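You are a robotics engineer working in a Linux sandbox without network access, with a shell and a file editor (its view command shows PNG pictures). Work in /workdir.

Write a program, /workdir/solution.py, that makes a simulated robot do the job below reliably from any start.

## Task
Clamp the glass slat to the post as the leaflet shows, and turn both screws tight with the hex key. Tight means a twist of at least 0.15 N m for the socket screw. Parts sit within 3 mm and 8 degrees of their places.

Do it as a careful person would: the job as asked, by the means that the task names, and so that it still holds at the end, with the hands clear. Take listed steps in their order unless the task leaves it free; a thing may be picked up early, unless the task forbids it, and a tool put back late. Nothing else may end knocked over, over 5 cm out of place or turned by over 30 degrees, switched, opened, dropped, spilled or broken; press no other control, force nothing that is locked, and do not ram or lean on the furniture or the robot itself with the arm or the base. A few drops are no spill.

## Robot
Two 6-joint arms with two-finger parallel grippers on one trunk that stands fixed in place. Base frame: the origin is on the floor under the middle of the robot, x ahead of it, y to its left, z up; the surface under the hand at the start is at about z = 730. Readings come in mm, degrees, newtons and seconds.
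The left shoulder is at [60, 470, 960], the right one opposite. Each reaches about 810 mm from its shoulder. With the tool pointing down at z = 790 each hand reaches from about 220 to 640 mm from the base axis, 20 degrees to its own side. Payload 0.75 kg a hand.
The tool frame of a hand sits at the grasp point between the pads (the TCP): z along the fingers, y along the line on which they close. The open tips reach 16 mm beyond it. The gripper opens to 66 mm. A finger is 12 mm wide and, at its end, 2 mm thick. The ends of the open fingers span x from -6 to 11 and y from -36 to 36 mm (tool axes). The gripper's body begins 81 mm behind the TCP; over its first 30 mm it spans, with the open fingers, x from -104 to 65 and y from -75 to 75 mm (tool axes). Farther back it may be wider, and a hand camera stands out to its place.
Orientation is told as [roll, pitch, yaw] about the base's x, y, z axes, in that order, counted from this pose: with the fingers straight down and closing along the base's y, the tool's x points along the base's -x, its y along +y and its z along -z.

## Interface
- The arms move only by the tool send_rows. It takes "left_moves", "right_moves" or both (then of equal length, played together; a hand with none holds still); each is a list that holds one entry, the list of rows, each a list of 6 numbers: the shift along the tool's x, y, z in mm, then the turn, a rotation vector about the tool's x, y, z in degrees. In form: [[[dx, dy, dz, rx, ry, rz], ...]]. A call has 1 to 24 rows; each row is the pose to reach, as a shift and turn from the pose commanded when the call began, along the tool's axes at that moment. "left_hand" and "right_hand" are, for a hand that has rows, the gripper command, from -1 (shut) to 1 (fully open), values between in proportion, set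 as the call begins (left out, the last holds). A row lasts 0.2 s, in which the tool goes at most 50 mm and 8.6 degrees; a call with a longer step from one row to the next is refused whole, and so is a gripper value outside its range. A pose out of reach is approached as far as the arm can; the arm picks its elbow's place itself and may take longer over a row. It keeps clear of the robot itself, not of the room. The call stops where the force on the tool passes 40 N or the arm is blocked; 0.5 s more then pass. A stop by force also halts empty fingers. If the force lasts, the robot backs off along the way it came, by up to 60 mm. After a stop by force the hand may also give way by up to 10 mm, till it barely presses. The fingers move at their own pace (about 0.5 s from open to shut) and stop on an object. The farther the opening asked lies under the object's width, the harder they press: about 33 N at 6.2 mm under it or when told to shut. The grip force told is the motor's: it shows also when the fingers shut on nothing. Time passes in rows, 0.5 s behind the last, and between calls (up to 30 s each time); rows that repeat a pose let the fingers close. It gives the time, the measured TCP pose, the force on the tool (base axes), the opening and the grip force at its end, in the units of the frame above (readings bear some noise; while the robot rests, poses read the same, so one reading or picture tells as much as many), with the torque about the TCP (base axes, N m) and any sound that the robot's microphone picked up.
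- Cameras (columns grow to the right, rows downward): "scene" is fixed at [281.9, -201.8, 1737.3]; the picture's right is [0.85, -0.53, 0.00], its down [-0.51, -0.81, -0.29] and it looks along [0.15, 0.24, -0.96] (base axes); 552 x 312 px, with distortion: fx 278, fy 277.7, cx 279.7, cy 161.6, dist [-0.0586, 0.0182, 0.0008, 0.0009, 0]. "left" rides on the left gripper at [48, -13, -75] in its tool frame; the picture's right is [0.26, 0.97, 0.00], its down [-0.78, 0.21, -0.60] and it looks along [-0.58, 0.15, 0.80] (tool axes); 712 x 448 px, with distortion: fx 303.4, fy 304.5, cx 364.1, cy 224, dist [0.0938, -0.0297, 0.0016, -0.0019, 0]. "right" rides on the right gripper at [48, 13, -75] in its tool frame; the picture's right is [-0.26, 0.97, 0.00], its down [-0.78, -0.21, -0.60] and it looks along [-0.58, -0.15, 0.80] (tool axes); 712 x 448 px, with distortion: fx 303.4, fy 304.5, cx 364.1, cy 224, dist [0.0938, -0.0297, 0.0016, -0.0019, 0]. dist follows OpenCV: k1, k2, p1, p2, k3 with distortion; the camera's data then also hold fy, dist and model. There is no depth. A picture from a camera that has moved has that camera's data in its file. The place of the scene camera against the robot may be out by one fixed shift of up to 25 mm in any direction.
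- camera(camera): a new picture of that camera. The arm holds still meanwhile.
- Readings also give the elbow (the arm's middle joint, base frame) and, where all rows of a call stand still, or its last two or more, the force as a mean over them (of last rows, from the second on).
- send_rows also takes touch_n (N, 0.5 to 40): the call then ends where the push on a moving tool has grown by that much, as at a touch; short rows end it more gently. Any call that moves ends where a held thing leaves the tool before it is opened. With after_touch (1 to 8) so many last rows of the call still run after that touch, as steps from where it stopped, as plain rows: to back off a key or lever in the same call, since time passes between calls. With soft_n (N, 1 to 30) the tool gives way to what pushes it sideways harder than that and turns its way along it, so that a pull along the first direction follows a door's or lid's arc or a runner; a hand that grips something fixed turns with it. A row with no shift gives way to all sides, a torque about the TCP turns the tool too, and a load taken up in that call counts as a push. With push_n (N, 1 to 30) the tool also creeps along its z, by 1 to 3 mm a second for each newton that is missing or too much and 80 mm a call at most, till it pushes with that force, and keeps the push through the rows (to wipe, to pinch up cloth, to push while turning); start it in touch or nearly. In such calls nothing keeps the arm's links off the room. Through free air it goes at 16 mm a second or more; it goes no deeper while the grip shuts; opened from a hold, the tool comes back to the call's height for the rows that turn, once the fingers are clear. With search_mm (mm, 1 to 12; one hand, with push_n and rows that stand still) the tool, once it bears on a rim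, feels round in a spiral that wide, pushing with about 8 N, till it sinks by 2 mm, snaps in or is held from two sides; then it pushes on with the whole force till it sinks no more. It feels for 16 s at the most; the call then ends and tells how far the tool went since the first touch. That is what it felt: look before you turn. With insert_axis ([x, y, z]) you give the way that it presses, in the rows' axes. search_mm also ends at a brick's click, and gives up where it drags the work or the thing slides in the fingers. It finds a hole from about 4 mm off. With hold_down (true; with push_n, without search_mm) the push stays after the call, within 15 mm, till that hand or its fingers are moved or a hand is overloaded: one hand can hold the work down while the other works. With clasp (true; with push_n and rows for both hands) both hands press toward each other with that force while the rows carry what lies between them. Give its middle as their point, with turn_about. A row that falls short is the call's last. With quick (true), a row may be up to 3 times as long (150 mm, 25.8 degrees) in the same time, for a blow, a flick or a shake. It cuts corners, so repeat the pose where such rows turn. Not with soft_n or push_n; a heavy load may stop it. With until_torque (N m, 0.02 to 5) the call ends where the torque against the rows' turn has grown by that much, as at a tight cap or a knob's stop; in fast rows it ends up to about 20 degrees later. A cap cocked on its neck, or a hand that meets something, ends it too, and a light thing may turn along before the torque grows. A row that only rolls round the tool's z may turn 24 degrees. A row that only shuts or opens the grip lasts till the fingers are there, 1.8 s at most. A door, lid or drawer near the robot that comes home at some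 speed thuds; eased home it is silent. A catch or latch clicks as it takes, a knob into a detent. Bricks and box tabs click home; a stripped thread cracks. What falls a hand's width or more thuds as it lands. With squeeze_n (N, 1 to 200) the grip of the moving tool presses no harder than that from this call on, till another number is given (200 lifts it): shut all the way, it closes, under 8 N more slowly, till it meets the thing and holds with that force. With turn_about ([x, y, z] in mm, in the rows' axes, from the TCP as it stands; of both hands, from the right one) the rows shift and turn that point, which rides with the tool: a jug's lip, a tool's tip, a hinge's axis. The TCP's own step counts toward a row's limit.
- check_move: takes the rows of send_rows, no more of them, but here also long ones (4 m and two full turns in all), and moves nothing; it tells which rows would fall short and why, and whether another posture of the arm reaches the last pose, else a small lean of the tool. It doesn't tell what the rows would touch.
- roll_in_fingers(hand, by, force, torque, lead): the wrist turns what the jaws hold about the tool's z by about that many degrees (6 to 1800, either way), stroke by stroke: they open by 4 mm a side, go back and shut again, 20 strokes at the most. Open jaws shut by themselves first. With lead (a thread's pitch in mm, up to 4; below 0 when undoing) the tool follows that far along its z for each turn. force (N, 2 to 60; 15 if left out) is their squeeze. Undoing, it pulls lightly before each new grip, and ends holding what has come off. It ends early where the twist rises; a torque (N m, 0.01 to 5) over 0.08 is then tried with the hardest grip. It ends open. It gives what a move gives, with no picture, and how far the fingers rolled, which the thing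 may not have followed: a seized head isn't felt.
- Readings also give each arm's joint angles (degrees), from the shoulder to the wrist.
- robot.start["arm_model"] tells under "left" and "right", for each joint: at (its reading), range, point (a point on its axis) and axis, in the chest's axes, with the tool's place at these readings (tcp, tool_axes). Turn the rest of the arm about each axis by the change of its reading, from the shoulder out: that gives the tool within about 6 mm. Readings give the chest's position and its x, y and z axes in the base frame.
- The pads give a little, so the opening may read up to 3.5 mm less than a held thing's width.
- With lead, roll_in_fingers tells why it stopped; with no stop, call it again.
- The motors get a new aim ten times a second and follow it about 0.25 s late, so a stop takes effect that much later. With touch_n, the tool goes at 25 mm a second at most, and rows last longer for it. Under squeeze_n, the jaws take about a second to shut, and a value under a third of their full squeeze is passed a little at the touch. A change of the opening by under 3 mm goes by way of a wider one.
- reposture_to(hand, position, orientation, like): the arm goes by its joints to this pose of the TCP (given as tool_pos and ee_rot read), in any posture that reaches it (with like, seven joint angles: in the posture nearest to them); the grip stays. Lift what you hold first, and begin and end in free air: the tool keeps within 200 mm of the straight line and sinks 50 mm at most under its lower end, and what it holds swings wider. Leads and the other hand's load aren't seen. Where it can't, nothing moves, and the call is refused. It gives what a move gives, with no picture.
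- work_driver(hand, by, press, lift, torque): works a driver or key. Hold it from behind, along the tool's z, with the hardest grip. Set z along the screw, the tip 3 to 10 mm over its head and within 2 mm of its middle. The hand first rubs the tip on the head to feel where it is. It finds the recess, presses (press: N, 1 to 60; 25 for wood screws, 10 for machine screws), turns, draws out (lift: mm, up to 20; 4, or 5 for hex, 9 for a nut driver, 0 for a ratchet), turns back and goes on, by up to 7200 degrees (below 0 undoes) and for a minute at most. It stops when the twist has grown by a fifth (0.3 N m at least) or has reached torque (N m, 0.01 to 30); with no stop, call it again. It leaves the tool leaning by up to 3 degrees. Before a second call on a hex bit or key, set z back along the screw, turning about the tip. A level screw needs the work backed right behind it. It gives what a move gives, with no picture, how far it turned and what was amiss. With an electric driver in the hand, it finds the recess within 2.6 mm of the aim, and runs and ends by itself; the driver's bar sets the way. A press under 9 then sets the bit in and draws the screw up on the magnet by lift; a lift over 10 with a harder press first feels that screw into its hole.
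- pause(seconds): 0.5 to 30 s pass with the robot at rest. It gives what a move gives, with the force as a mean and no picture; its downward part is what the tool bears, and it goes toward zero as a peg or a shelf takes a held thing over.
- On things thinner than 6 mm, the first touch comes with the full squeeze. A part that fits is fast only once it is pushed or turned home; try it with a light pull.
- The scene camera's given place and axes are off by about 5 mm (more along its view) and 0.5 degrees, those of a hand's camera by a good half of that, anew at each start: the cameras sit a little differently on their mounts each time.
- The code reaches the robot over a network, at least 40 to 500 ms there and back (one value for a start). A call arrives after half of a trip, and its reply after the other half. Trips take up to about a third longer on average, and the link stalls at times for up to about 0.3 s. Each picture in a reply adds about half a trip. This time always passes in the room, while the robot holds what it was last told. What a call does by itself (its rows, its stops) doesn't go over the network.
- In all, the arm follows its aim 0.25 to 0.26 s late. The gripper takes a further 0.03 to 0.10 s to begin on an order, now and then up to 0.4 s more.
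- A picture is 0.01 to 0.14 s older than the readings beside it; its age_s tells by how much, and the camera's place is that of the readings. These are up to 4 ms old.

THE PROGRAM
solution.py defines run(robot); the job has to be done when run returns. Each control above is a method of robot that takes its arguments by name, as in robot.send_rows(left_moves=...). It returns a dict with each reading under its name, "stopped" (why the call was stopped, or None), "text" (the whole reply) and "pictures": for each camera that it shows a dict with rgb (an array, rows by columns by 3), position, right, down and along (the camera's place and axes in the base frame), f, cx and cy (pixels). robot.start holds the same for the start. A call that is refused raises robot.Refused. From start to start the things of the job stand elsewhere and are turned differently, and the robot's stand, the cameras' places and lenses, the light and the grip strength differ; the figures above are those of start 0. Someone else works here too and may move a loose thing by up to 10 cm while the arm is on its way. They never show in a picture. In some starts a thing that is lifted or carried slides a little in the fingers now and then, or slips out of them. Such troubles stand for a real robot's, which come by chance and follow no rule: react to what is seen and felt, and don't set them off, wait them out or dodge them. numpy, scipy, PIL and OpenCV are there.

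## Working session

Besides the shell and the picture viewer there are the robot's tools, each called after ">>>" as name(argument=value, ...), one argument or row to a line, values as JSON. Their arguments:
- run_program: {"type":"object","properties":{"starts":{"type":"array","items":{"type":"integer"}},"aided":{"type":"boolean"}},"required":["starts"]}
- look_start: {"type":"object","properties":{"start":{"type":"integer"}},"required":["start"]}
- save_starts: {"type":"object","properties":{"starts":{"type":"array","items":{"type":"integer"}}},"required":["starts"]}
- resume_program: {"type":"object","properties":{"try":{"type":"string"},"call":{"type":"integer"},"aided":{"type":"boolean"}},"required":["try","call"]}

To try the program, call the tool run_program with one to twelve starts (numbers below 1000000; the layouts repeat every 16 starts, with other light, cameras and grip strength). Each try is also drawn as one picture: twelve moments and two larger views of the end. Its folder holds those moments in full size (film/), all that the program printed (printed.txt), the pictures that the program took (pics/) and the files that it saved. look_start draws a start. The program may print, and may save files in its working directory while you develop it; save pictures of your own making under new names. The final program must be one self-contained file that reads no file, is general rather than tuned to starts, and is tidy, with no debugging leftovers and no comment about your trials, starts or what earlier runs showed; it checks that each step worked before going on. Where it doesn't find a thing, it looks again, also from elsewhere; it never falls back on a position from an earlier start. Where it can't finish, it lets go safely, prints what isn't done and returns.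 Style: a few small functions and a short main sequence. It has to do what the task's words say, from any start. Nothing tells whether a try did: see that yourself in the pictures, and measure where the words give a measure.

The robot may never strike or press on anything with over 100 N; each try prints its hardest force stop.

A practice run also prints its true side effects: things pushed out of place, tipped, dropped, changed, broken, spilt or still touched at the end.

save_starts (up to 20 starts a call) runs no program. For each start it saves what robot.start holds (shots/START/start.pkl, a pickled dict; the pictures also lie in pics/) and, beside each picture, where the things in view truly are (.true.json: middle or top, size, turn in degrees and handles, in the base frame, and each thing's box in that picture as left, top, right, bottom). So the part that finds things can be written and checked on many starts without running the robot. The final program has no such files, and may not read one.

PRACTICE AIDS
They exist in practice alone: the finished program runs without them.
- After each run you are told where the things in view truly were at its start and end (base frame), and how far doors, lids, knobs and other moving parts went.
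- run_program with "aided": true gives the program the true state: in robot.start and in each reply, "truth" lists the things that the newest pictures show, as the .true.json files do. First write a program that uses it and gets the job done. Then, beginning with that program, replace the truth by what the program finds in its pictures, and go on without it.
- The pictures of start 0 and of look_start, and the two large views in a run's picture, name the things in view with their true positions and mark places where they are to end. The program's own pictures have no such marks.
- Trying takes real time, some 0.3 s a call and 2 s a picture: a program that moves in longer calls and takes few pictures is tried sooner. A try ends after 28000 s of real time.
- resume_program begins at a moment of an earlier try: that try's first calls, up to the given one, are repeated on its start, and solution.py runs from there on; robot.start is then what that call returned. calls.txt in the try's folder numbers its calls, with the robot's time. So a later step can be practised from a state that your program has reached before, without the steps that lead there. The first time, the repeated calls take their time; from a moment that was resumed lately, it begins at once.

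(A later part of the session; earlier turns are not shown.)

```bash
cd /workdir; ls; wc -l src/*.py tmp/steps.py
```

```text
bak
pics
runs
shots
solution.py
src
start0
tmp
   61 src/a_geometry.py
  265 src/b_vision.py
   93 src/c_shapes.py
  212 src/d_arm.py
   15 src/devtools.py
   87 src/e_bench.py
  200 src/f_things.py
  262 src/g_handle.py
  124 src/h_board.py
  195 src/i_job.py
   29 tmp/steps.py
 1543 total
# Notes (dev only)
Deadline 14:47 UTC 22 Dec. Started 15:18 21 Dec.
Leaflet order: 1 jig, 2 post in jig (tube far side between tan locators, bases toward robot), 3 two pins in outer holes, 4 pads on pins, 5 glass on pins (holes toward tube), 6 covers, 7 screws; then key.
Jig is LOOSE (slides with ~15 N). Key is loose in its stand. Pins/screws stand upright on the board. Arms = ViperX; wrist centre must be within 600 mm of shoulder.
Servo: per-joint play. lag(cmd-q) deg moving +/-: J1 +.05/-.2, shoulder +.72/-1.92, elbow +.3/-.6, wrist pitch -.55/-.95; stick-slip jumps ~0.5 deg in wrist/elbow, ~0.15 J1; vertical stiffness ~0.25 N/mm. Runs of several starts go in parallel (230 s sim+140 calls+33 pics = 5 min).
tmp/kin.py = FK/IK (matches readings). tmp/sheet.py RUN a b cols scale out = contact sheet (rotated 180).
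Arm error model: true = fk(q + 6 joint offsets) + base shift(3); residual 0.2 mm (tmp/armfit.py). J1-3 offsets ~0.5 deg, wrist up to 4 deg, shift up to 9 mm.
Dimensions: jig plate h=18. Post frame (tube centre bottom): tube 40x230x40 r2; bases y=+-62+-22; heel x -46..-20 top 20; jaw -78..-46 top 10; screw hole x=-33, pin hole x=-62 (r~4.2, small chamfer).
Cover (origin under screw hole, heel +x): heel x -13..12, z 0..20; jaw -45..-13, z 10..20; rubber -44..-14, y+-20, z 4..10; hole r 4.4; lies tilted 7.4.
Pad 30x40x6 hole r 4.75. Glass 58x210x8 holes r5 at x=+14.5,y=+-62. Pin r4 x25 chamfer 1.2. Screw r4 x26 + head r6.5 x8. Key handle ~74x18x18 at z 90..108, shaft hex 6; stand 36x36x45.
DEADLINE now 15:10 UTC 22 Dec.
Lag model (deg): -a*lever/100 + (b + c*lever/100)*sign; a=[0,.3,.13,.68,.27,0] b=[.18,.11,.53,.16,.3,.24] c=[0,.22,0..]. Landing scatter 0.5 mm (vertical moves) to 1.3 mm. Force reading = contact + sign-of-motion friction (radial +-8 N), z is clean.
```

```bash
cd /workdir; cat src/a_geometry.py src/c_shapes.py
```

```text
import copy
import re

import cv2
import numpy as np
from scipy.spatial.transform import Rotation

from devtools import dbg, snap, mark  #DBG
cv2.setNumThreads(1)
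X, Y, Z = np.eye(3)


# ---------------------------------------------------------------- poses (4 x 4, mm)

def turn(axis, degrees):
    return cv2.Rodrigues(np.radians(np.asarray(axis, float) * degrees))[0]


def pose(position=(0, 0, 0), rotation=np.eye(3)):
    T = np.eye(4)
    T[:3, :3], T[:3, 3] = rotation, position
    return T


def flat(x, y, z, yaw=0.0):
    return pose((x, y, z), turn(Z, yaw))


def inv(T):
    return pose(-T[:3, :3].T @ T[:3, 3], T[:3, :3].T)


def carry(T, points):
    return np.asarray(points, float) @ T[:3, :3].T + T[:3, 3]


def unit(v):
    return v / (np.linalg.norm(v, axis=-1, keepdims=True) + 1e-12)


def yaw_of(T):
    return np.degrees(np.arctan2(T[1, 0], T[0, 0]))


def tilt_of(T):
    return np.degrees(np.arccos(np.clip(T[2, 2], -1, 1)))


def wrap(degrees, period=360):
    return (degrees + period / 2) % period - period / 2


def twist(T, goal):
    """Shift (mm) and turn (degrees, about T's origin, in base axes) that lead from T to goal."""
    spin = Rotation.from_matrix(goal[:3, :3] @ T[:3, :3].T).as_rotvec(degrees=True)
    return np.r_[goal[:3, 3] - T[:3, 3], spin]


def moved(T, by):
    by = np.r_[by, 0, 0, 0]
    return pose(T[:3, 3] + by[:3], turn(by[3:6], 1) @ T[:3, :3])
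from b_vision import *

# ---------------------------------------------------------------- the things (x away from the robot as assembled)

BOARD = 742.0
CLAMPS = (-62, 62)


def jig_shape():
    shape = Shape(6).box((-85, -145, 0), (85, 145, 18), 2.2)
    shape.spacing = 4
    for side in (-1, 1):
        for x0, x1, y0, y1, top in ((-57.5, -44.5, 47.6, 76.5, 34), (10.4, 24.5, 92, 112, 29),
                                    (65.5, 79.6, 92, 112, 29), (31, 59, 115.7, 131.6, 29)):
            shape.box((x0, min(side * y0, side * y1), 18), (x1, max(side * y0, side * y1), top), weight=0.6)
    return shape


def post_shape():
    shape = Shape(5).box((-20, -115, 0), (20, 115, 40), 1.9)
    shape.spacing = 3
    for y in CLAMPS:
        shape.box((-45.9, y - 21.9, 0), (-20, y + 21.9, 20), 0.3).box((-77.9, y - 21.9, 0), (-46, y + 21.9, 10), 0.3)
        shape.ring((-33, y, 20), 4.2).ring((-62, y, 10), 4.4)
    return shape


def finger_shape(width):
    shape = Shape()
    for side in (-1, 1):
        y = side * width / 2
        shape.line((8.5, y, 15.2), (-1.2, y, 15.2), X, X, count=8, weight=2)
        shape.line((-1.2, y, 15.2), (-19.2, y + side * 4.96, -35), X, X, count=25)
        shape.line((8.5, y + side * 2.3, 15.2), (16.1, y + side * 18.1, -22), X, X, count=25)
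    return shape


FINGER_HULLS = [np.array(corners, float) for corners in (
    [(8.5, 0, 15.2), (8.5, 2.3, 15.2), (-1.2, 0, 15.2), (-1.2, 2.3, 15.2), (-19.2, 5, -35), (-27, 7, -57),
     (20, 25, -40), (20, 7, -40), (10, 8, -57)],
    [(22, 6, -42), (22, 27, -42), (25, 6, -50), (25, 27, -50), (25, 6, -58), (25, 27, -58), (20, 6, -64),
     (20, 27, -64), (20, 7, -38), (20, 27, -38), (0, 8, -60)])]
JIG = jig_shape().done(*[(x, y, 18) for x in (-72, -20) for y in (-125, -30, 30, 125)])
POST = post_shape().done((0, -90, 40), (0, 0, 40), (0, 90, 40), (-60, -50, 10), (-60, 50, 10))
PLATE = Shape(6).box((-85, -145, 0), (85, 145, 18), 2.2)
COVER = (Shape(2.5).box((-13, -22, 0), (12, 22, 20), 0.3).box((-45, -22, 9.7), (-13, 22, 20), 0.3)
         .box((-44, -20, 4.3), (-14, 20, 9.7), weight=0.7).ring((0, 0, 20), 4.45, weight=2)
         .weigh(0.15, lambda x, y, z: (abs(x + 13) < 0.5) & (z > 9.5)).done((0, -14, 20), (0, 14, 20), (-30, -12, 20), (-30, 12, 20)))
PAD = (Shape(2.5).box((-15, -20, 0), (15, 20, 6)).ring((0, 0, 6), 4.7)
       .done((-9, -13, 6), (9, -13, 6), (-9, 13, 6), (9, 13, 6)))
GLASS = (Shape(4).box((-29, -105, 0), (29, 105, 8)).ring((14.5, -62, 8), 5, weight=2).ring((14.5, 62, 8), 5, weight=2)
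         .done(*[(x, y, 8) for x in (-20, 20) for y in (-95, -30, 30, 95)]))
PIN = (Shape(1.5).rod(0, 0, 1.2, 23.8, 3.9).ring((0, 0, 25), 2.85, outer=True, count=12).ring((0, 0, 1), 3.9, -Z, True)
       .done(*[(0, 0, z) for z in (4, 10, 16, 22)]))
SCREW = (Shape(1.5).rod(0, 0, 1, 26, 3.9).rod(0, 0, 26, 34, 6.4).ring((0, 0, 34), 6.3, outer=True)
         .ring((0, 0, 0.8), 3.8, -Z, True).done((0, 0, 4), (0, 0, 12), (0, 0, 20), (3, 3, 30), (-3, -3, 30)))
SCREW.blocks.append((np.array([-5.6, -5.6, 26.3]), np.array([5.6, 5.6, 33.7])))
KEY = (Shape(2.5).box((-9, -38, 90), (9, 38, 108), 5.5).rod(0, 0, 0, 90, 3.2).weigh(5, lambda x, y, z: abs(y) > 32.2)
       .done((0, -28, 99), (0, 0, 99), (0, 28, 99)))
STAND = Shape(3).box((-18, -18, 0), (18, 18, 45)).done((-10, -10, 45), (10, 10, 45), (0, 0, 20))
RIDGE = Shape(2).box((-3.9, -17.8, 0), (3.9, 17.8, 4)).done((0, -10, 4), (0, 0, 4), (0, 10, 4))
RACK = Shape(4).box((-14, -65, 0), (14, 65, 11))
for hole in (-45.3, -15.1, 15.1, 45.3):
    RACK.ring((0, hole, 11), 4.2, count=12)
RACK.done((0, -58, 11), (0, -30, 11), (0, 0, 11), (0, 30, 11), (0, 58, 11))


def is_orange(red, green, blue):
    return (red > 1.85 * green) & (red > 2 * blue)


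def is_reddish(red, green, blue):
    return red > 1.45 * green


def is_yellow(red, green, blue):
    return (green > 1.65 * blue) & (green > 0.66 * red)


def is_wood(red, green, blue):
    return (red > 1.4 * blue) & (red < 1.7 * green)


def is_green(red, green, blue):
    return green > 1.12 * red


def is_dark(red, green, blue):
    return (np.maximum(red, green) < 80) & (red < 1.4 * blue)


def is_grey(red, green, blue):
    return (red < 1.5 * blue) & (green < 1.15 * red)
```

```bash
cd /workdir; cat src/d_arm.py
```

```text
from c_shapes import *

# ---------------------------------------------------------------- an arm (joint angles in degrees)

UPPER, FORE, HAND, BEND = 305.85, 300.0, 199.7, 11.227
DOWN = np.diag([-1.0, 1, -1])
TIP = np.array([3.2, 0, 15.2])                              # between the ends of the fingers, in tool axes
SAG = np.array([0, 0.3, 0.13, 0.68, 0.27, 0]) / 100         # per mm that the hand's weight acts beside a joint
PLAY = np.array([0.18, 0.11, 0.53, 0.16, 0.3, 0.24])        # by which a joint trails its aim
GIVE = np.array([0.03, 0.03, 0.02, 0.05, 0.05, 0]) / 100    # the same for each newton of a load
SHOULDER, ROLL = np.eye(6)[[1, 5]]


class Trouble(Exception):
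    """The job cannot go on."""


class Mishap(Trouble):
    """A step went wrong in a way that a fresh try may mend."""


def chain(q):
    """The tool's pose from the shoulder, the joints' axes, and a point on each."""
    base = turn(Z, q[0])
    elbow = base @ turn(Y, q[1] + BEND) @ (0, 0, UPPER)
    fore = base @ turn(Y, q[1] + q[2] - 90)
    wrist = elbow + FORE * fore[:, 0]
    hand = fore @ turn(X, q[3]) @ turn(Y, q[4])
    tool = pose(wrist + HAND * hand[:, 0], hand @ turn(X, q[5]) @ turn(Y, 90))
    axes = np.array([Z, base[:, 1], base[:, 1], fore[:, 0], hand[:, 1], hand[:, 0]])
    return tool, axes, np.array([0 * Z, 0 * Z, elbow, wrist, wrist, wrist])


def joints(T, reach=604.0):
    x, y, z = wrist = T[:3, 3] - HAND * T[:3, 2]
    span = min(np.linalg.norm(wrist), reach)
    base = np.degrees(np.arctan2(y, x))
    rise = np.arctan2(np.hypot(x, y), z) - np.arccos((UPPER ** 2 + span ** 2 - FORE ** 2) / (2 * UPPER * span))
    fold = np.arccos((span ** 2 - UPPER ** 2 - FORE ** 2) / (2 * UPPER * FORE))
    hand = (turn(Z, base) @ turn(Y, np.degrees(rise + fold) - 90)).T @ T[:3, :3] @ turn(Y, -90)
    wrist_angles = (np.arctan2(hand[1, 0], -hand[2, 0]), np.arccos(np.clip(hand[0, 0], -1, 1)),
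                    np.arctan2(hand[0, 1], hand[0, 2]))
    return np.r_[base, np.degrees(rise) - BEND, np.degrees(fold) + BEND, np.degrees(wrist_angles)]


def sag_and_play(q, load):
    tool, axes, points = chain(q)
    lever, torque = ((axes * np.cross(carry(tool, (0, 0, z)) - points, -force)).sum(1) for z, force in ((-90, Z), (10, load)))
    return SAG * lever + GIVE * torque, PLAY + SHOULDER * 0.0022 * abs(lever) + 0.25 * GIVE * abs(torque)


def hand_at(point, yaw, lean=0.0, spot=TIP):
    """The tool pose with its spot at point; at yaw 0 it closes along y and leans its fingers toward +x."""
    rotation = turn(Z, yaw) @ turn(Y, -lean) @ DOWN
    return pose(np.asarray(point) - rotation @ spot, rotation)


class Arm:
    def __init__(self, robot, side):
        self.robot, self.side, self.sign = robot, side, 1 if side == "left" else -1
        self.shoulder = np.array([60.0, 470 * self.sign, 960])
        self.error = np.zeros(9)                            # joint offsets and a shift: from readings to the room
        self.heading = np.zeros(6)                          # the way each joint last went, -1 to 1
        self.load = 0 * Z                                   # the force that the hand exerts (N)
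        self.cargo, self.held, self.span = None, None, 0    # what it holds, its pose in the hand, its width
        self.read(robot.start)
        self.anchor()
        mount = pose((48, -13 * self.sign, -75), turn(Z, -90 - 14.84 * self.sign) @ turn(X, 36.62) @ turn(Z, 180))
        view, fingers = View(robot.start["pictures"][side], mount), finger_shape(self.width)
        starts = [view.sweep(fingers, pose(depth * mount[:3, 2])) for depth in range(-9, 10, 3)]
        self.mount = inv(view.best_fit(fingers, pose(), spread(3, 3, 3, 0.3, 0.3, 0.3), starts)[0]) @ mount

    def read(self, reply):
        rotation = Rotation.from_euler("xyz", reply[self.side + "_ee_rot"], degrees=True).as_matrix() @ DOWN
        self.q = joints(pose(reply[self.side + "_tool_pos"] - self.shoulder, rotation))
        self.width, self.squeeze = reply[self.side + "_width"], reply[self.side + "_grasp_force"]
        self.force, self.torque = np.array(reply[self.side + "_force"]), reply[self.side + "_moment"][2]
        if self.cargo:
            self.cargo.place = self.tool @ self.held

    def hold(self, thing, T):
        """Note that the thing is in the hand, and now at T."""
        self.cargo, self.held, thing.place = thing, inv(self.tool) @ T, T

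    def anchor(self):
        """Reckon the motors' aim anew from where the arm stands."""
        sag, play = sag_and_play(self.q, self.load)
        self.aim = self.q - sag + play * self.heading

    def place(self, q):
        return moved(chain(q + self.error[:6])[0], self.shoulder + self.error[6:])

    def solve(self, T):
        return joints(moved(T, -self.shoulder - self.error[6:]), 597) - self.error[:6]

    @property
    def tool(self):
        return self.place(self.q)

    def strain(self, T):
        """Above 0 where the pose is out of reach, and the lower the more at ease the arm is there."""
        q = self.solve(T)
        span = np.linalg.norm(T[:3, 3] - HAND * T[:3, 2] - self.shoulder - self.error[6:])
        palm = carry(chain(q)[0], (0, 0, -90)) + self.shoulder
        trunk = min(222 + 28 * min(1, 1.5 * abs(T[0, 1])) - palm[0], 680 - abs(palm[1]))
        return max(span - 592, 230 - span, trunk, 2 * (abs(q[5]) - 163), 2 * (18 - q[4]), 2 * (q[4] - 118), abs(q[3]) - 85)

    def route(self, *goals, pace=45.0):
        """The motors' aims that take the tool through the goals on straight lines."""
        q, aims = self.q, []
        for goal in goals:
            first, last, start = q, self.solve(goal), self.place(q)
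            way = twist(start, goal)[:3]
            count = int(max(np.linalg.norm(way) / pace, np.linalg.norm(last - first) / 9)) + 1
            for share in np.arange(1, count + 1) / count:
                before = q
                q = self.solve(pose(start[:3, 3] + share * way, self.place(first + share * (last - first))[:3, :3]))
                self.heading = np.clip(self.heading + (q - before) / 0.2, -1, 1)
                sag, play = sag_and_play(q, self.load)
                aims.append(q - sag + play * self.heading)
        return aims

    def send(self, aims=(), opening=None, **options):
        drive({self: list(aims) or [self.aim]}, {self: opening}, **options)

    def move(self, *goals, pace=45.0, opening=None):
        self.send(self.route(*goals, pace=pace), opening)
        self.anchor()

    def shift(self, change, rows=4):
        """Turn the joints evenly by a small change, their play taken up on the way."""
        heading = np.clip(self.heading + change / 0.12, -1, 1)
        change = change + 0.8 * sag_and_play(self.q, self.load)[1] * (heading - self.heading)
        self.heading = heading
        self.send([self.aim + change * (row + 1) / rows for row in range(rows)])

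    def roll(self, angle, pace=22, **options):
        """Turn the last joint alone to this angle."""
        change = angle - self.aim[5]
        rows = int(abs(change) / pace) + 1
        self.heading[5] = np.sign(change)
        self.send([self.aim + ROLL * change * (row + 1) / rows for row in range(rows)], **options)

    def slacken(self):
        """Note that the motors aim at the very pose in which the arm stands."""
        self.heading = np.clip(np.divide(*sag_and_play(self.q, self.load)), -1, 1)
        self.aim = self.q

    def slopes(self, q, point):
        """The twist of the tool about a point in the room for a degree of each joint."""
        _, axes, points = chain(q + self.error[:6])
        return np.c_[np.radians(np.cross(axes, point - self.shoulder - self.error[6:] - points)), axes].T

    def miss(self, goal, spot=TIP):
        return twist(self.tool @ pose(spot), goal @ pose(spot))

    def correction(self, goal, spot, leeway):
        """The small joint change that best brings the tool to goal, reversing as few joints as it can."""
        slopes, miss = self.slopes(self.q, carry(self.tool, spot)) / leeway[:, None], self.miss(goal, spot) / leeway
        cost = np.full(6, 0.3)
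        for _ in range(3):
            change = np.linalg.solve(slopes.T @ slopes + np.diag(cost), slopes.T @ miss)
            cost = 0.2 + sag_and_play(self.q, self.load)[1] * (1.3 - self.heading * np.sign(change)) / (abs(change) + 0.03)
        return change

    def grip(self, opening, **options):
        self.send([self.aim] * 3, opening, **options)

    def look(self):
        """A view from the hand's camera, with the fingers marked as hiding the room."""
        view = View(self.robot.camera(camera=self.side)["pictures"][self.side], self.mount)
        for side in (-1, 1):
            for hull in FINGER_HULLS:
                corners = carry(inv(self.mount), (hull + (0, self.width / 2, 0)) * (1, side, 1))
                xy = corners[:, :2] / corners[:, 2:]
                pixels = xy * (1 + 0.07 * np.minimum((xy ** 2).sum(1, keepdims=True), 1)) * view.focal + view.centre
                cv2.fillConvexPoly(view.free, cv2.convexHull(np.int32(pixels.round())), 0)
        view.free = cv2.erode(view.free, np.ones((5, 5), np.uint8))
        view.camera = self.tool @ self.mount
        return view


def drive(routes, openings=None, **options):
    """Play the routes of one or both arms together, in rows as short as the robot asks for."""
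    count = max(map(len, routes.values()))
    paths = {arm: [arm.aim, *aims, *[aims[-1]] * (count - len(aims))] for arm, aims in routes.items()}
    rows = []
    for i in range(count):
        steps = [twist(chain(path[i])[0], chain(path[i + 1])[0]) for path in paths.values()]
        most = 8.2 if any((path[i] - path[i + 1])[:5].any() for path in paths.values()) else 23
        parts = int(max(max(np.linalg.norm(step[:3]) / 48, np.linalg.norm(step[3:]) / most) for step in steps)) + 1
        rows += [{arm: path[i] + (path[i + 1] - path[i]) * (k + 1) / parts for arm, path in paths.items()}
                 for k in range(parts)]
    for first in range(0, len(rows), 24):
        batch, call = rows[first:first + 24], dict(options)
        for arm in routes:
            start = inv(chain(arm.aim)[0])
            call[arm.side + "_moves"] = [[twist(pose(), start @ chain(row[arm])[0]).tolist() for row in batch]]
            if (openings or {}).get(arm) is not None:
                call[arm.side + "_hand"] = float(np.clip(openings[arm] / 33 - 1, -1, 1))
        reply = arm.robot.send_rows(**call)
        short = max(map(float, re.findall(r"short by ([\d.]+) mm", reply["text"])), default=0)
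        stop = reply["stopped"] or (short > 8 and "a pose was out of reach")
        for arm in (arm, arm.other):
            arm.aim = batch[-1].get(arm, arm.aim)
            if arm in routes or stop:
                arm.read(reply)
            if stop:
                arm.slacken()
                arm.anchor()
        if stop:
            raise Mishap(stop)
```

```bash
cd /workdir; cat src/b_vision.py src/e_bench.py
```

```text
from a_geometry import *


# ---------------------------------------------------------------- shapes and their fit to a picture

class Shape:
    """Sample points on the edges of a rigid thing, and the blocks that hide what lies behind it."""

    def __init__(self, spacing=3.0):
        self.spacing, self.blocks = spacing, []
        self.edges = np.zeros((0, 14))          # point, tangent, two face normals, rounding, weight

    def add(self, points, tangents, face_a, face_b, rounding=0.0, weight=1.0):
        n = len(points)
        columns = [np.broadcast_to(np.asarray(v, float), (n, 3)) for v in (points, tangents, face_a, face_b)]
        self.edges = np.vstack([self.edges, np.hstack(columns + [np.full((n, 2), (rounding, weight))])])
        return self

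    def line(self, a, b, face_a, face_b, rounding=0.0, weight=1.0, count=None):
        a, b = np.array(a, float), np.array(b, float)
        count = count or max(2, round(np.linalg.norm(b - a) / self.spacing))
        points = a + (b - a) * ((np.arange(count) + 0.5) / count)[:, None]
        return self.add(points, unit(b - a), face_a, face_b, rounding, weight)

    def box(self, low, high, rounding=0.0, weight=1.0):
        self.blocks.append((np.add(low, 0.3 * rounding), np.subtract(high, 0.3 * rounding)))
        ends = np.array([low, high], float) + [[rounding], [-rounding]]
        for k in range(3):
            i, j = (k + 1) % 3, (k + 2) % 3
            for u in (0, 1):
                for v in (0, 1):
                    a = np.zeros(3)
                    a[i], a[j], a[k] = ends[u, i], ends[v, j], ends[0, k]
                    b = a + np.eye(3)[k] * (ends[1, k] - ends[0, k])
                    self.line(a, b, np.eye(3)[i] * (2 * u - 1), np.eye(3)[j] * (2 * v - 1), rounding, weight)
        return self

    def ring(self, centre, radius, face=Z, outer=False, weight=1.0, count=20):
        """The rim of a hole, or with outer the end of a rod."""
        angle = np.arange(count) * 2 * np.pi / count
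        out = np.c_[np.cos(angle), np.sin(angle), np.zeros(count)]
        return self.add(centre + radius * out, np.cross(Z, out), face, out if outer else face, 0, weight)

    def rod(self, x, y, low, high, radius, weight=1.0):
        for side in (radius, -radius):
            self.line((x, y, low), (x, y, high), (0, 0, 0), (0, 0, 0), side, weight)
        return self

    def done(self, *skin):
        """Finish the shape with some points that show its colour."""
        self.skin, self.points = np.array(skin, float), self.edges[:, :3]
        self.low, self.high = self.points.min(0), self.points.max(0)
        self.middle, self.radius = (self.low + self.high) / 2, np.linalg.norm(self.high - self.low) / 2
        return self

    def weigh(self, factor, where):
        """Count so much more, or less, on the edges whose points (x, y, z) pass the test."""
        self.edges[where(*self.edges[:, :3].T), 13] *= factor
        return self

    def gap(self, T, points):
        """How near the points come to the shape's footprint at T."""
        return (abs(carry(inv(T), points) - self.middle) - (self.high - self.low) / 2)[:, :2].max(1).min()

    def outline(self, eye):
        """Points and tangents of the edges as they show from eye, and their weights (0: hidden)."""
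        point, tangent, face_a, face_b = (self.edges[:, i:i + 3] for i in (0, 3, 6, 9))
        rounding, weight = self.edges[:, 12], self.edges[:, 13]
        view = unit(eye - point)
        a, b = (face_a * view).sum(1), (face_b * view).sum(1)
        rod = ~face_a.any(1)
        across, middle = unit(np.cross(tangent, view)), unit(face_a + face_b)
        across *= np.where((across * middle).sum(1) < 0, -1, 1)[:, None]
        crease = (a > 0) & (b > 0)
        point = point + rounding[:, None] * np.where(crease[:, None], middle, across)
        shown = rod | (np.maximum(a, b) > 0.05)
        return point, tangent, weight * shown * np.interp(crease * rounding, (0.5, 1.5, 3, 3.5), (1, 0.2, 0.2, 0)) * ~self.hides(eye, point)

    def hides(self, eye, points, margin=-0.25):
        hidden = np.zeros(len(points), bool)
        step = 1 / (eye - points + 1e-9)
        for low, high in self.blocks:
            a, b = (low - margin - points) * step, (high + margin - points) * step
            enter, leave = np.minimum(a, b).max(1), np.maximum(a, b).min(1)
            hidden |= (enter < leave) & (leave > 0) & (enter < 1)
        return hidden


class View:
    """A picture, the pose of its camera, and which pixels show the room rather than the fingers."""

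    def __init__(self, picture, camera=None):
        self.rgb = np.asarray(picture["rgb"], np.float32)
        self.focal = np.array([picture["f"], picture.get("fy", picture["f"])])
        self.centre = np.array([picture["cx"], picture["cy"]])
        self.dist = np.array(picture.get("dist", np.zeros(5)), float)
        axes = np.array([picture["right"], picture["down"], picture["along"]], float).T
        self.camera = pose(picture["position"], Rotation.from_matrix(axes).as_matrix()) if camera is None else camera
        self.free = np.ones(self.rgb.shape[:2], np.uint8)
        self.tone = cv2.GaussianBlur(60 * np.log(self.rgb + 25), (0, 0), 0.7)

    def tint(self, colour):
        return colour(*np.moveaxis(self.rgb + 8, -1, 0)) & (self.free > 0)

    def only(self, mask):
        """The same view with no edges but those of the mask."""
        view = copy.copy(self)
        view.tone = cv2.GaussianBlur(np.float32(mask) * 60, (0, 0), 1.5)[..., None].repeat(2, 2)
        return view

    def project(self, points):
        p = carry(inv(self.camera), points)
        xy = np.clip(p[..., :2] / np.maximum(p[..., 2:], 1), -1.7, 1.7)
        x, y = xy[..., 0], xy[..., 1]
        k1, k2, p1, p2, k3 = self.dist
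        r = x * x + y * y
        gain = 1 + r * (k1 + r * (k2 + r * k3))
        bent = np.stack([x * gain + 2 * p1 * x * y + p2 * (r + 2 * x * x),
                         y * gain + p1 * (r + 2 * y * y) + 2 * p2 * x * y], -1)
        return np.where((r < 2.5)[..., None] & (p[..., 2:] > 1), bent * self.focal + self.centre, -99)

    def rays(self, pixels):
        seen = (np.asarray(pixels, float).reshape(-1, 1, 2) - self.centre) / self.focal
        xy = cv2.undistortPoints(seen, np.eye(3), self.dist).reshape(-1, 2)
        return unit(np.c_[xy, np.ones(len(xy))] @ self.camera[:3, :3].T)

    def on_plane(self, pixels, z):
        eye, rays = self.camera[:3, 3], self.rays(pixels)
        return eye + rays * ((z - eye[2]) / np.minimum(rays[:, 2:], -0.05))

    def sample(self, image, pixels, mode=cv2.INTER_LINEAR):
        grid = np.asarray(pixels, np.float32)
        found = cv2.remap(image, grid.reshape(len(grid), -1, 2), None, mode)
        return found.reshape(grid.shape[:-1] + image.shape[2:])

    def shows(self, pixels, border=4):
        inside = ((pixels > border) & (pixels < np.array(self.free.shape[::-1]) - 1 - border)).all(-1)
        return inside & (self.sample(self.free, pixels, cv2.INTER_NEAREST) > 0)

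    def edges_of(self, shape, T, others=(), through=False):
        """The shape's visible edge points in the room, their pixels, normals in the picture and weights."""
        eye = self.camera[:3, 3]
        points, tangents, weight = shape.outline(carry(inv(T), eye))
        points, tangents = carry(T, points), tangents @ T[:3, :3].T
        pixels = self.project(points)
        along = self.project(points + 0.5 * tangents) - pixels
        keep = (weight > 0) & (self.shows(pixels) | through & (pixels[:, 0] != -99)) & (np.linalg.norm(along, axis=1) > 0.08)
        for other, place in others:
            keep &= ~other.hides(carry(inv(place), eye), carry(inv(place), points), 0.3)
        self.kept = keep
        return points[keep], pixels[keep], unit(along[keep]) @ [[0, 1], [-1, 0]], weight[keep]

    def steps(self, pixels, normals, reach):
        """Offsets along the normals, and how sharply the picture changes across each (0 to 1)."""
        offsets = np.arange(-reach - 1, reach + 1.01, 0.5)
        line = pixels[:, None] + offsets[:, None] * normals[:, None]
        side = normals[:, None] @ [[0, 1.5], [-1.5, 0]]
        tone = sum(self.sample(self.tone, line + k * side) for k in (-1, 0, 1)) / 3
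        change = np.sqrt(((tone[:, 2:] - tone[:, :-2]) ** 2).mean(2))
        return offsets[1:-1], change * self.shows(line[:, 1:-1], 2)

    def match(self, pixels, normals, reach):
        """For each edge point, the offset to the likeliest edge of the picture, and its strength."""
        offsets, change = self.steps(pixels, normals, reach)
        left, mid, right = change[:, :-2], change[:, 1:-1], change[:, 2:]
        peak = (mid >= left) & (mid > right) & (left > 0) & (right > 0)
        strength = peak * mid ** 2 / (mid ** 2 + 6)
        best = (strength * mid ** 0.3 * np.exp(-(offsets[1:-1] / reach) ** 2)).argmax(1)
        at = np.arange(len(best)), best
        bend = np.minimum(left[at] - 2 * mid[at] + right[at], -1e-6)
        return offsets[1:-1][best] + np.clip(0.25 * (left[at] - right[at]) / bend, -0.3, 0.3), strength[at]

    def slopes(self, points, normals, origin):
        """How far each edge point moves along its normal per mm and per degree of a twist about origin."""
        here = self.project(points)
        shift = np.stack([((self.project(points + 0.1 * e) - here) * normals).sum(1) for e in (X, Y, Z)], 1) * 10
        return np.c_[shift, np.radians(np.cross(points - origin, shift))]

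    def fit(self, shape, guess, spread, others=(), reaches=(8, 6, 4, 3, 2, 2), start=None):
        """The pose near guess (spread: its covariance) that lays the shape on the picture's edges, and the
        share of its visible edges that are found."""
        prior = np.linalg.inv(spread + 1e-6 * np.eye(6))
        T = guess if start is None else start
        for reach in reaches:
            points, pixels, normals, weight = self.edges_of(shape, T, others)
            if len(points) < 8:
                return guess, 0.0
            offset, strength = self.match(pixels, normals, reach)
            slope, step = self.slopes(points, normals, T[:3, 3]), np.zeros(6)
            for scale in (0.6, 0.4, 0.25):
                trust = weight * strength / (1 + ((offset - slope @ step) / (scale * reach)) ** 2) ** 2 * 2 / reach
                step = np.linalg.solve(slope.T @ (trust[:, None] * slope) + prior,
                                       slope.T @ (trust * offset) + prior @ twist(T, guess))
            T = moved(T, step)
        hit = strength * (abs(offset - slope @ step) < 1.2)
        return T, (weight * hit).sum() / (weight.sum() + 3)

    def best_fit(self, shape, guess, spread, starts, others=()):
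        return max((self.fit(shape, guess, spread, others, start=start) for start in starts), key=lambda fit: fit[1])

    def sweep(self, shape, T, others=(), reach=30):
        """T shifted across the view to where its outline best meets the picture's edges."""
        points, pixels, normals, weight = self.edges_of(shape, T, others)
        if len(points) < 8:
            return T
        offsets, change = self.steps(pixels, normals, 1.5 * reach)
        change = cv2.GaussianBlur(change ** 2 / (change ** 2 + 12), (0, 0), sigmaX=2.5, sigmaY=0.01)
        axis = np.arange(-reach, reach + 1, 1.5)
        shifts = np.stack(np.meshgrid(axis, axis), -1).reshape(-1, 2)
        column = np.clip(np.rint((shifts @ normals.T - offsets[0]) * 2).astype(int), 0, len(offsets) - 1)
        score = change[np.arange(len(points)), column] @ weight * (1 - 0.1 * (shifts ** 2).sum(1) / reach ** 2)
        middle = np.median(pixels, 0)
        a, b = self.rays([middle, middle + shifts[score.argmax()]])
        return moved(T, (b - a) * np.median(np.linalg.norm(points - self.camera[:3, 3], axis=1)))

    def creases(self, grain):
        """How plain an edge is near each cell of grain pixels, for eight directions of its normal."""
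        dx, dy = (cv2.Sobel(self.tone, cv2.CV_32F, *order, scale=1 / 8) for order in ((1, 0), (0, 1)))
        xx, yy, xy = (dx * dx).mean(2), (dy * dy).mean(2), (dx * dy).mean(2)
        angle, plain = np.arctan2(2 * xy, xx - yy) / 2, self.free * (xx + yy) / (xx + yy + 6)
        plain[[0, -1]] = plain[:, [0, -1]] = 0
        maps = [cv2.dilate(plain * np.cos(angle - k * np.pi / 8) ** 8, np.ones((grain + 1, grain + 1))) for k in range(8)]
        return np.array([cv2.blur(np.float32(one), (grain + 1, grain + 1))[::grain, ::grain] for one in maps])

    def scan(self, shape, rests, middle, reach, tint):
        """Rough poses of a shape that lies in one of the rests within reach of middle, the likeliest first."""
        grain = int(np.clip(shape.radius / 12, 2, 6))
        creases, tint, found = self.creases(grain), cv2.blur(np.float32(tint), (3, 3))[::grain, ::grain], []
        offsets = square(5 * grain + 15, 1.3 * grain)

        def cells(points):
            at = np.rint(self.project(points + offsets[:, None]) / grain).astype(int)
            return np.clip(at[..., 1], 0, len(tint) - 1), np.clip(at[..., 0], 0, tint.shape[1] - 1)

        for spot in square(reach, 10 * grain + 30) + (*middle[:2], 0):
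            origin = spot + (0, 0, rests[0][2, 3])
            if np.linalg.norm(origin - self.camera[:3, 3]) > 480 or (abs(self.project(origin) - self.centre) > self.centre + 30).any():
                continue
            for rest in rests:
                T = moved(rest, spot)
                points, _, normals, weight = self.edges_of(shape, T, through=True)
                if len(points) > 8:
                    points, normals, weight = (v[::1 + len(v) // 70] for v in (points, normals, weight))
                    bins = np.rint(np.arctan2(normals[:, 1], normals[:, 0]) * 8 / np.pi).astype(int) % 8
                    score = creases[(bins, *cells(points))] @ weight / weight.sum()
                    score *= 0.2 + tint[cells(carry(T, shape.skin))].mean(1)
                    found.append((score.max(), moved(T, offsets[score.argmax()])))
        return [T for _, T in sorted(found, key=lambda one: -one[0])]


def square(half, step):
    axis = np.arange(-(half // step), half // step + 1) * step
    return np.stack(np.meshgrid(axis, axis, 0.0), -1).reshape(-1, 3)


def spread(*sigmas):
    return np.diag(np.square(np.array(sigmas, float)))


def swing(T, frame, *sigmas):
    """The covariance of T that comes of shifts along, and turns about, the axes of a frame."""
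    lever = np.eye(6)
    lever[:3, 3:] = np.radians(np.cross(np.eye(3), T[:3, 3] - frame[:3, 3])).T
    lever = lever @ np.kron(np.eye(2), frame[:3, :3])
    return lever @ spread(*sigmas) @ lever.T
from d_arm import *

# ---------------------------------------------------------------- finding the jig, and gauging the arms by it


def parking(arm):
    return hand_at((330, 480 * arm.sign, 990), -20 * arm.sign)


def vantage(arm, point, distance, yaw, lean=0.0):
    """A pose within reach from which the hand's camera has the point just short of the fingertips."""
    for more in range(0, 60, 5):
        T = hand_at(point, yaw, lean + more, arm.mount[:3, 3] + distance * unit(np.array([-0.33, 0.09 * arm.sign, 1])))
        if arm.strain(T) < 0:
            return T
    return None


def rough_jig(view):
    """Where the jig's plate covers the most orange and the least of anything else that is lit; or None."""
    votes = np.where(view.tint(is_orange), 1.0, -0.5 * (view.rgb.max(2) > 90) * view.free).astype(np.float32)
    best, grid = (1500, None), square(440, 4)
    for yaw in range(-20, 21, 2):
        points = carry(flat(500, 0, BOARD + 18, yaw), grid)
        plan = view.sample(votes, view.project(points).reshape(221, 221, 2))
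        score = cv2.boxFilter(plan, -1, (43, 73), normalize=False)
        best = max(best, (score.max() * 3, flat(*points[score.argmax(), :2], BOARD, yaw)), key=lambda one: one[0])
    return best[1]


def sight_jig(view, guess, shift, degrees, others=()):
    """The jig's pose as the view has it, starting from the outline of its orange plate."""
    doubt, plate = swing(guess, view.camera, *[shift] * 3, *[degrees] * 3), view.only(view.tint(is_orange))
    rough, _ = plate.fit(PLATE, guess, doubt, others, (30, 20, 14, 9), plate.sweep(PLATE, guess, others, 60))
    return view.best_fit(JIG, guess, doubt, (rough, guess), others)


def gauge(mounts, rough, sights):
    """Set the arms' errors and the cameras' tilts so that all sights (arm, joints, jig from the camera) agree."""
    usual = np.r_[[0.6, 0.4, 0.5, 2.5, 2.5, 2.5, 4, 4, 4, 0.25, 0.25, 0.15] * 2, 30, 30, 3]
    values, arms = np.zeros(27), list(mounts)
    for turn_number in range(8):
        for arm, own in zip(arms, values[:24].reshape(2, 12)):
            arm.error, arm.mount = own[:9], pose(TIP, turn(own[9:], 1)) @ pose(-TIP) @ mounts[arm]
        jig = moved(rough, (*values[24:26], 0, 0, 0, values[26]))
        slopes, misses = [np.diag(1 / usual)], [-values / usual]
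        for arm, q, seen in sights:
            tool, slope, first = arm.place(q), np.zeros((6, 27)), 12 * arms.index(arm)
            tilts = np.c_[np.radians(np.cross(tool[:3, :3].T, jig[:3, 3] - carry(tool, TIP))), tool[:3, :3].T].T
            slope[:, first:first + 12] = np.c_[arm.slopes(q, jig[:3, 3]), np.eye(6)[:, :3], tilts]
            slope[:, 24:] = -np.eye(6)[:, [0, 1, 5]]
            miss, noise = twist(tool @ arm.mount @ seen, jig), np.repeat([0.3, 0.1], 3)
            noise = noise * (1 + (turn_number > 2) * (miss / noise / 2) ** 2) ** 0.25
            slopes.append(slope / noise[:, None])
            misses.append(miss / noise)
        values = values + np.linalg.lstsq(np.vstack(slopes), np.concatenate(misses), rcond=None)[0]
    return jig


def calibrate(robot, arms):
    """Let each hand look at the jig from several sides; give the jig's pose."""
    drive({arm: arm.route(moved(arm.tool, (0, 0, max(0, 1000 - arm.tool[2, 3]))), parking(arm)) for arm in arms})
    jig = rough_jig(View(robot.camera(camera="scene")["pictures"]["scene"]))
    if jig is None:
        raise Trouble("the jig is not to be seen")
    mounts, sights = {arm: arm.mount for arm in arms}, []
    for arm in arms:
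        known = 0
        for yaw, lean, distance in ((10, 10, 330), (45, 0, 290), (85, 5, 300), (55, 25, 260), (-20, 15, 280),
                                    (25, -10, 250), (70, 15, 330), (0, 25, 300), (35, 10, 350)):
            stand = vantage(arm, carry(jig, (-20, 30 * arm.sign, 18)), distance, -yaw * arm.sign, lean)
            if stand is None or known >= 6:
                continue
            arm.move(stand)
            view = arm.look()
            seen, found = sight_jig(view, jig, *((5, 1.5) if known else (10, 4)))
            if found < 0.62 and not sights and rough_jig(view) is not None:
                jig = rough_jig(view)
                seen, found = sight_jig(view, jig, 10, 4)
            dbg(arm.side, found, twist(jig, seen))  #DBG
            if found > 0.62:
                sights.append((arm, arm.q, inv(view.camera) @ seen))
                jig, known = gauge(mounts, jig, sights), known + 1
        if known < 4:
            raise Trouble(f"the {arm.side} camera cannot make out the jig")
        arm.move(parking(arm))
    return jig
```

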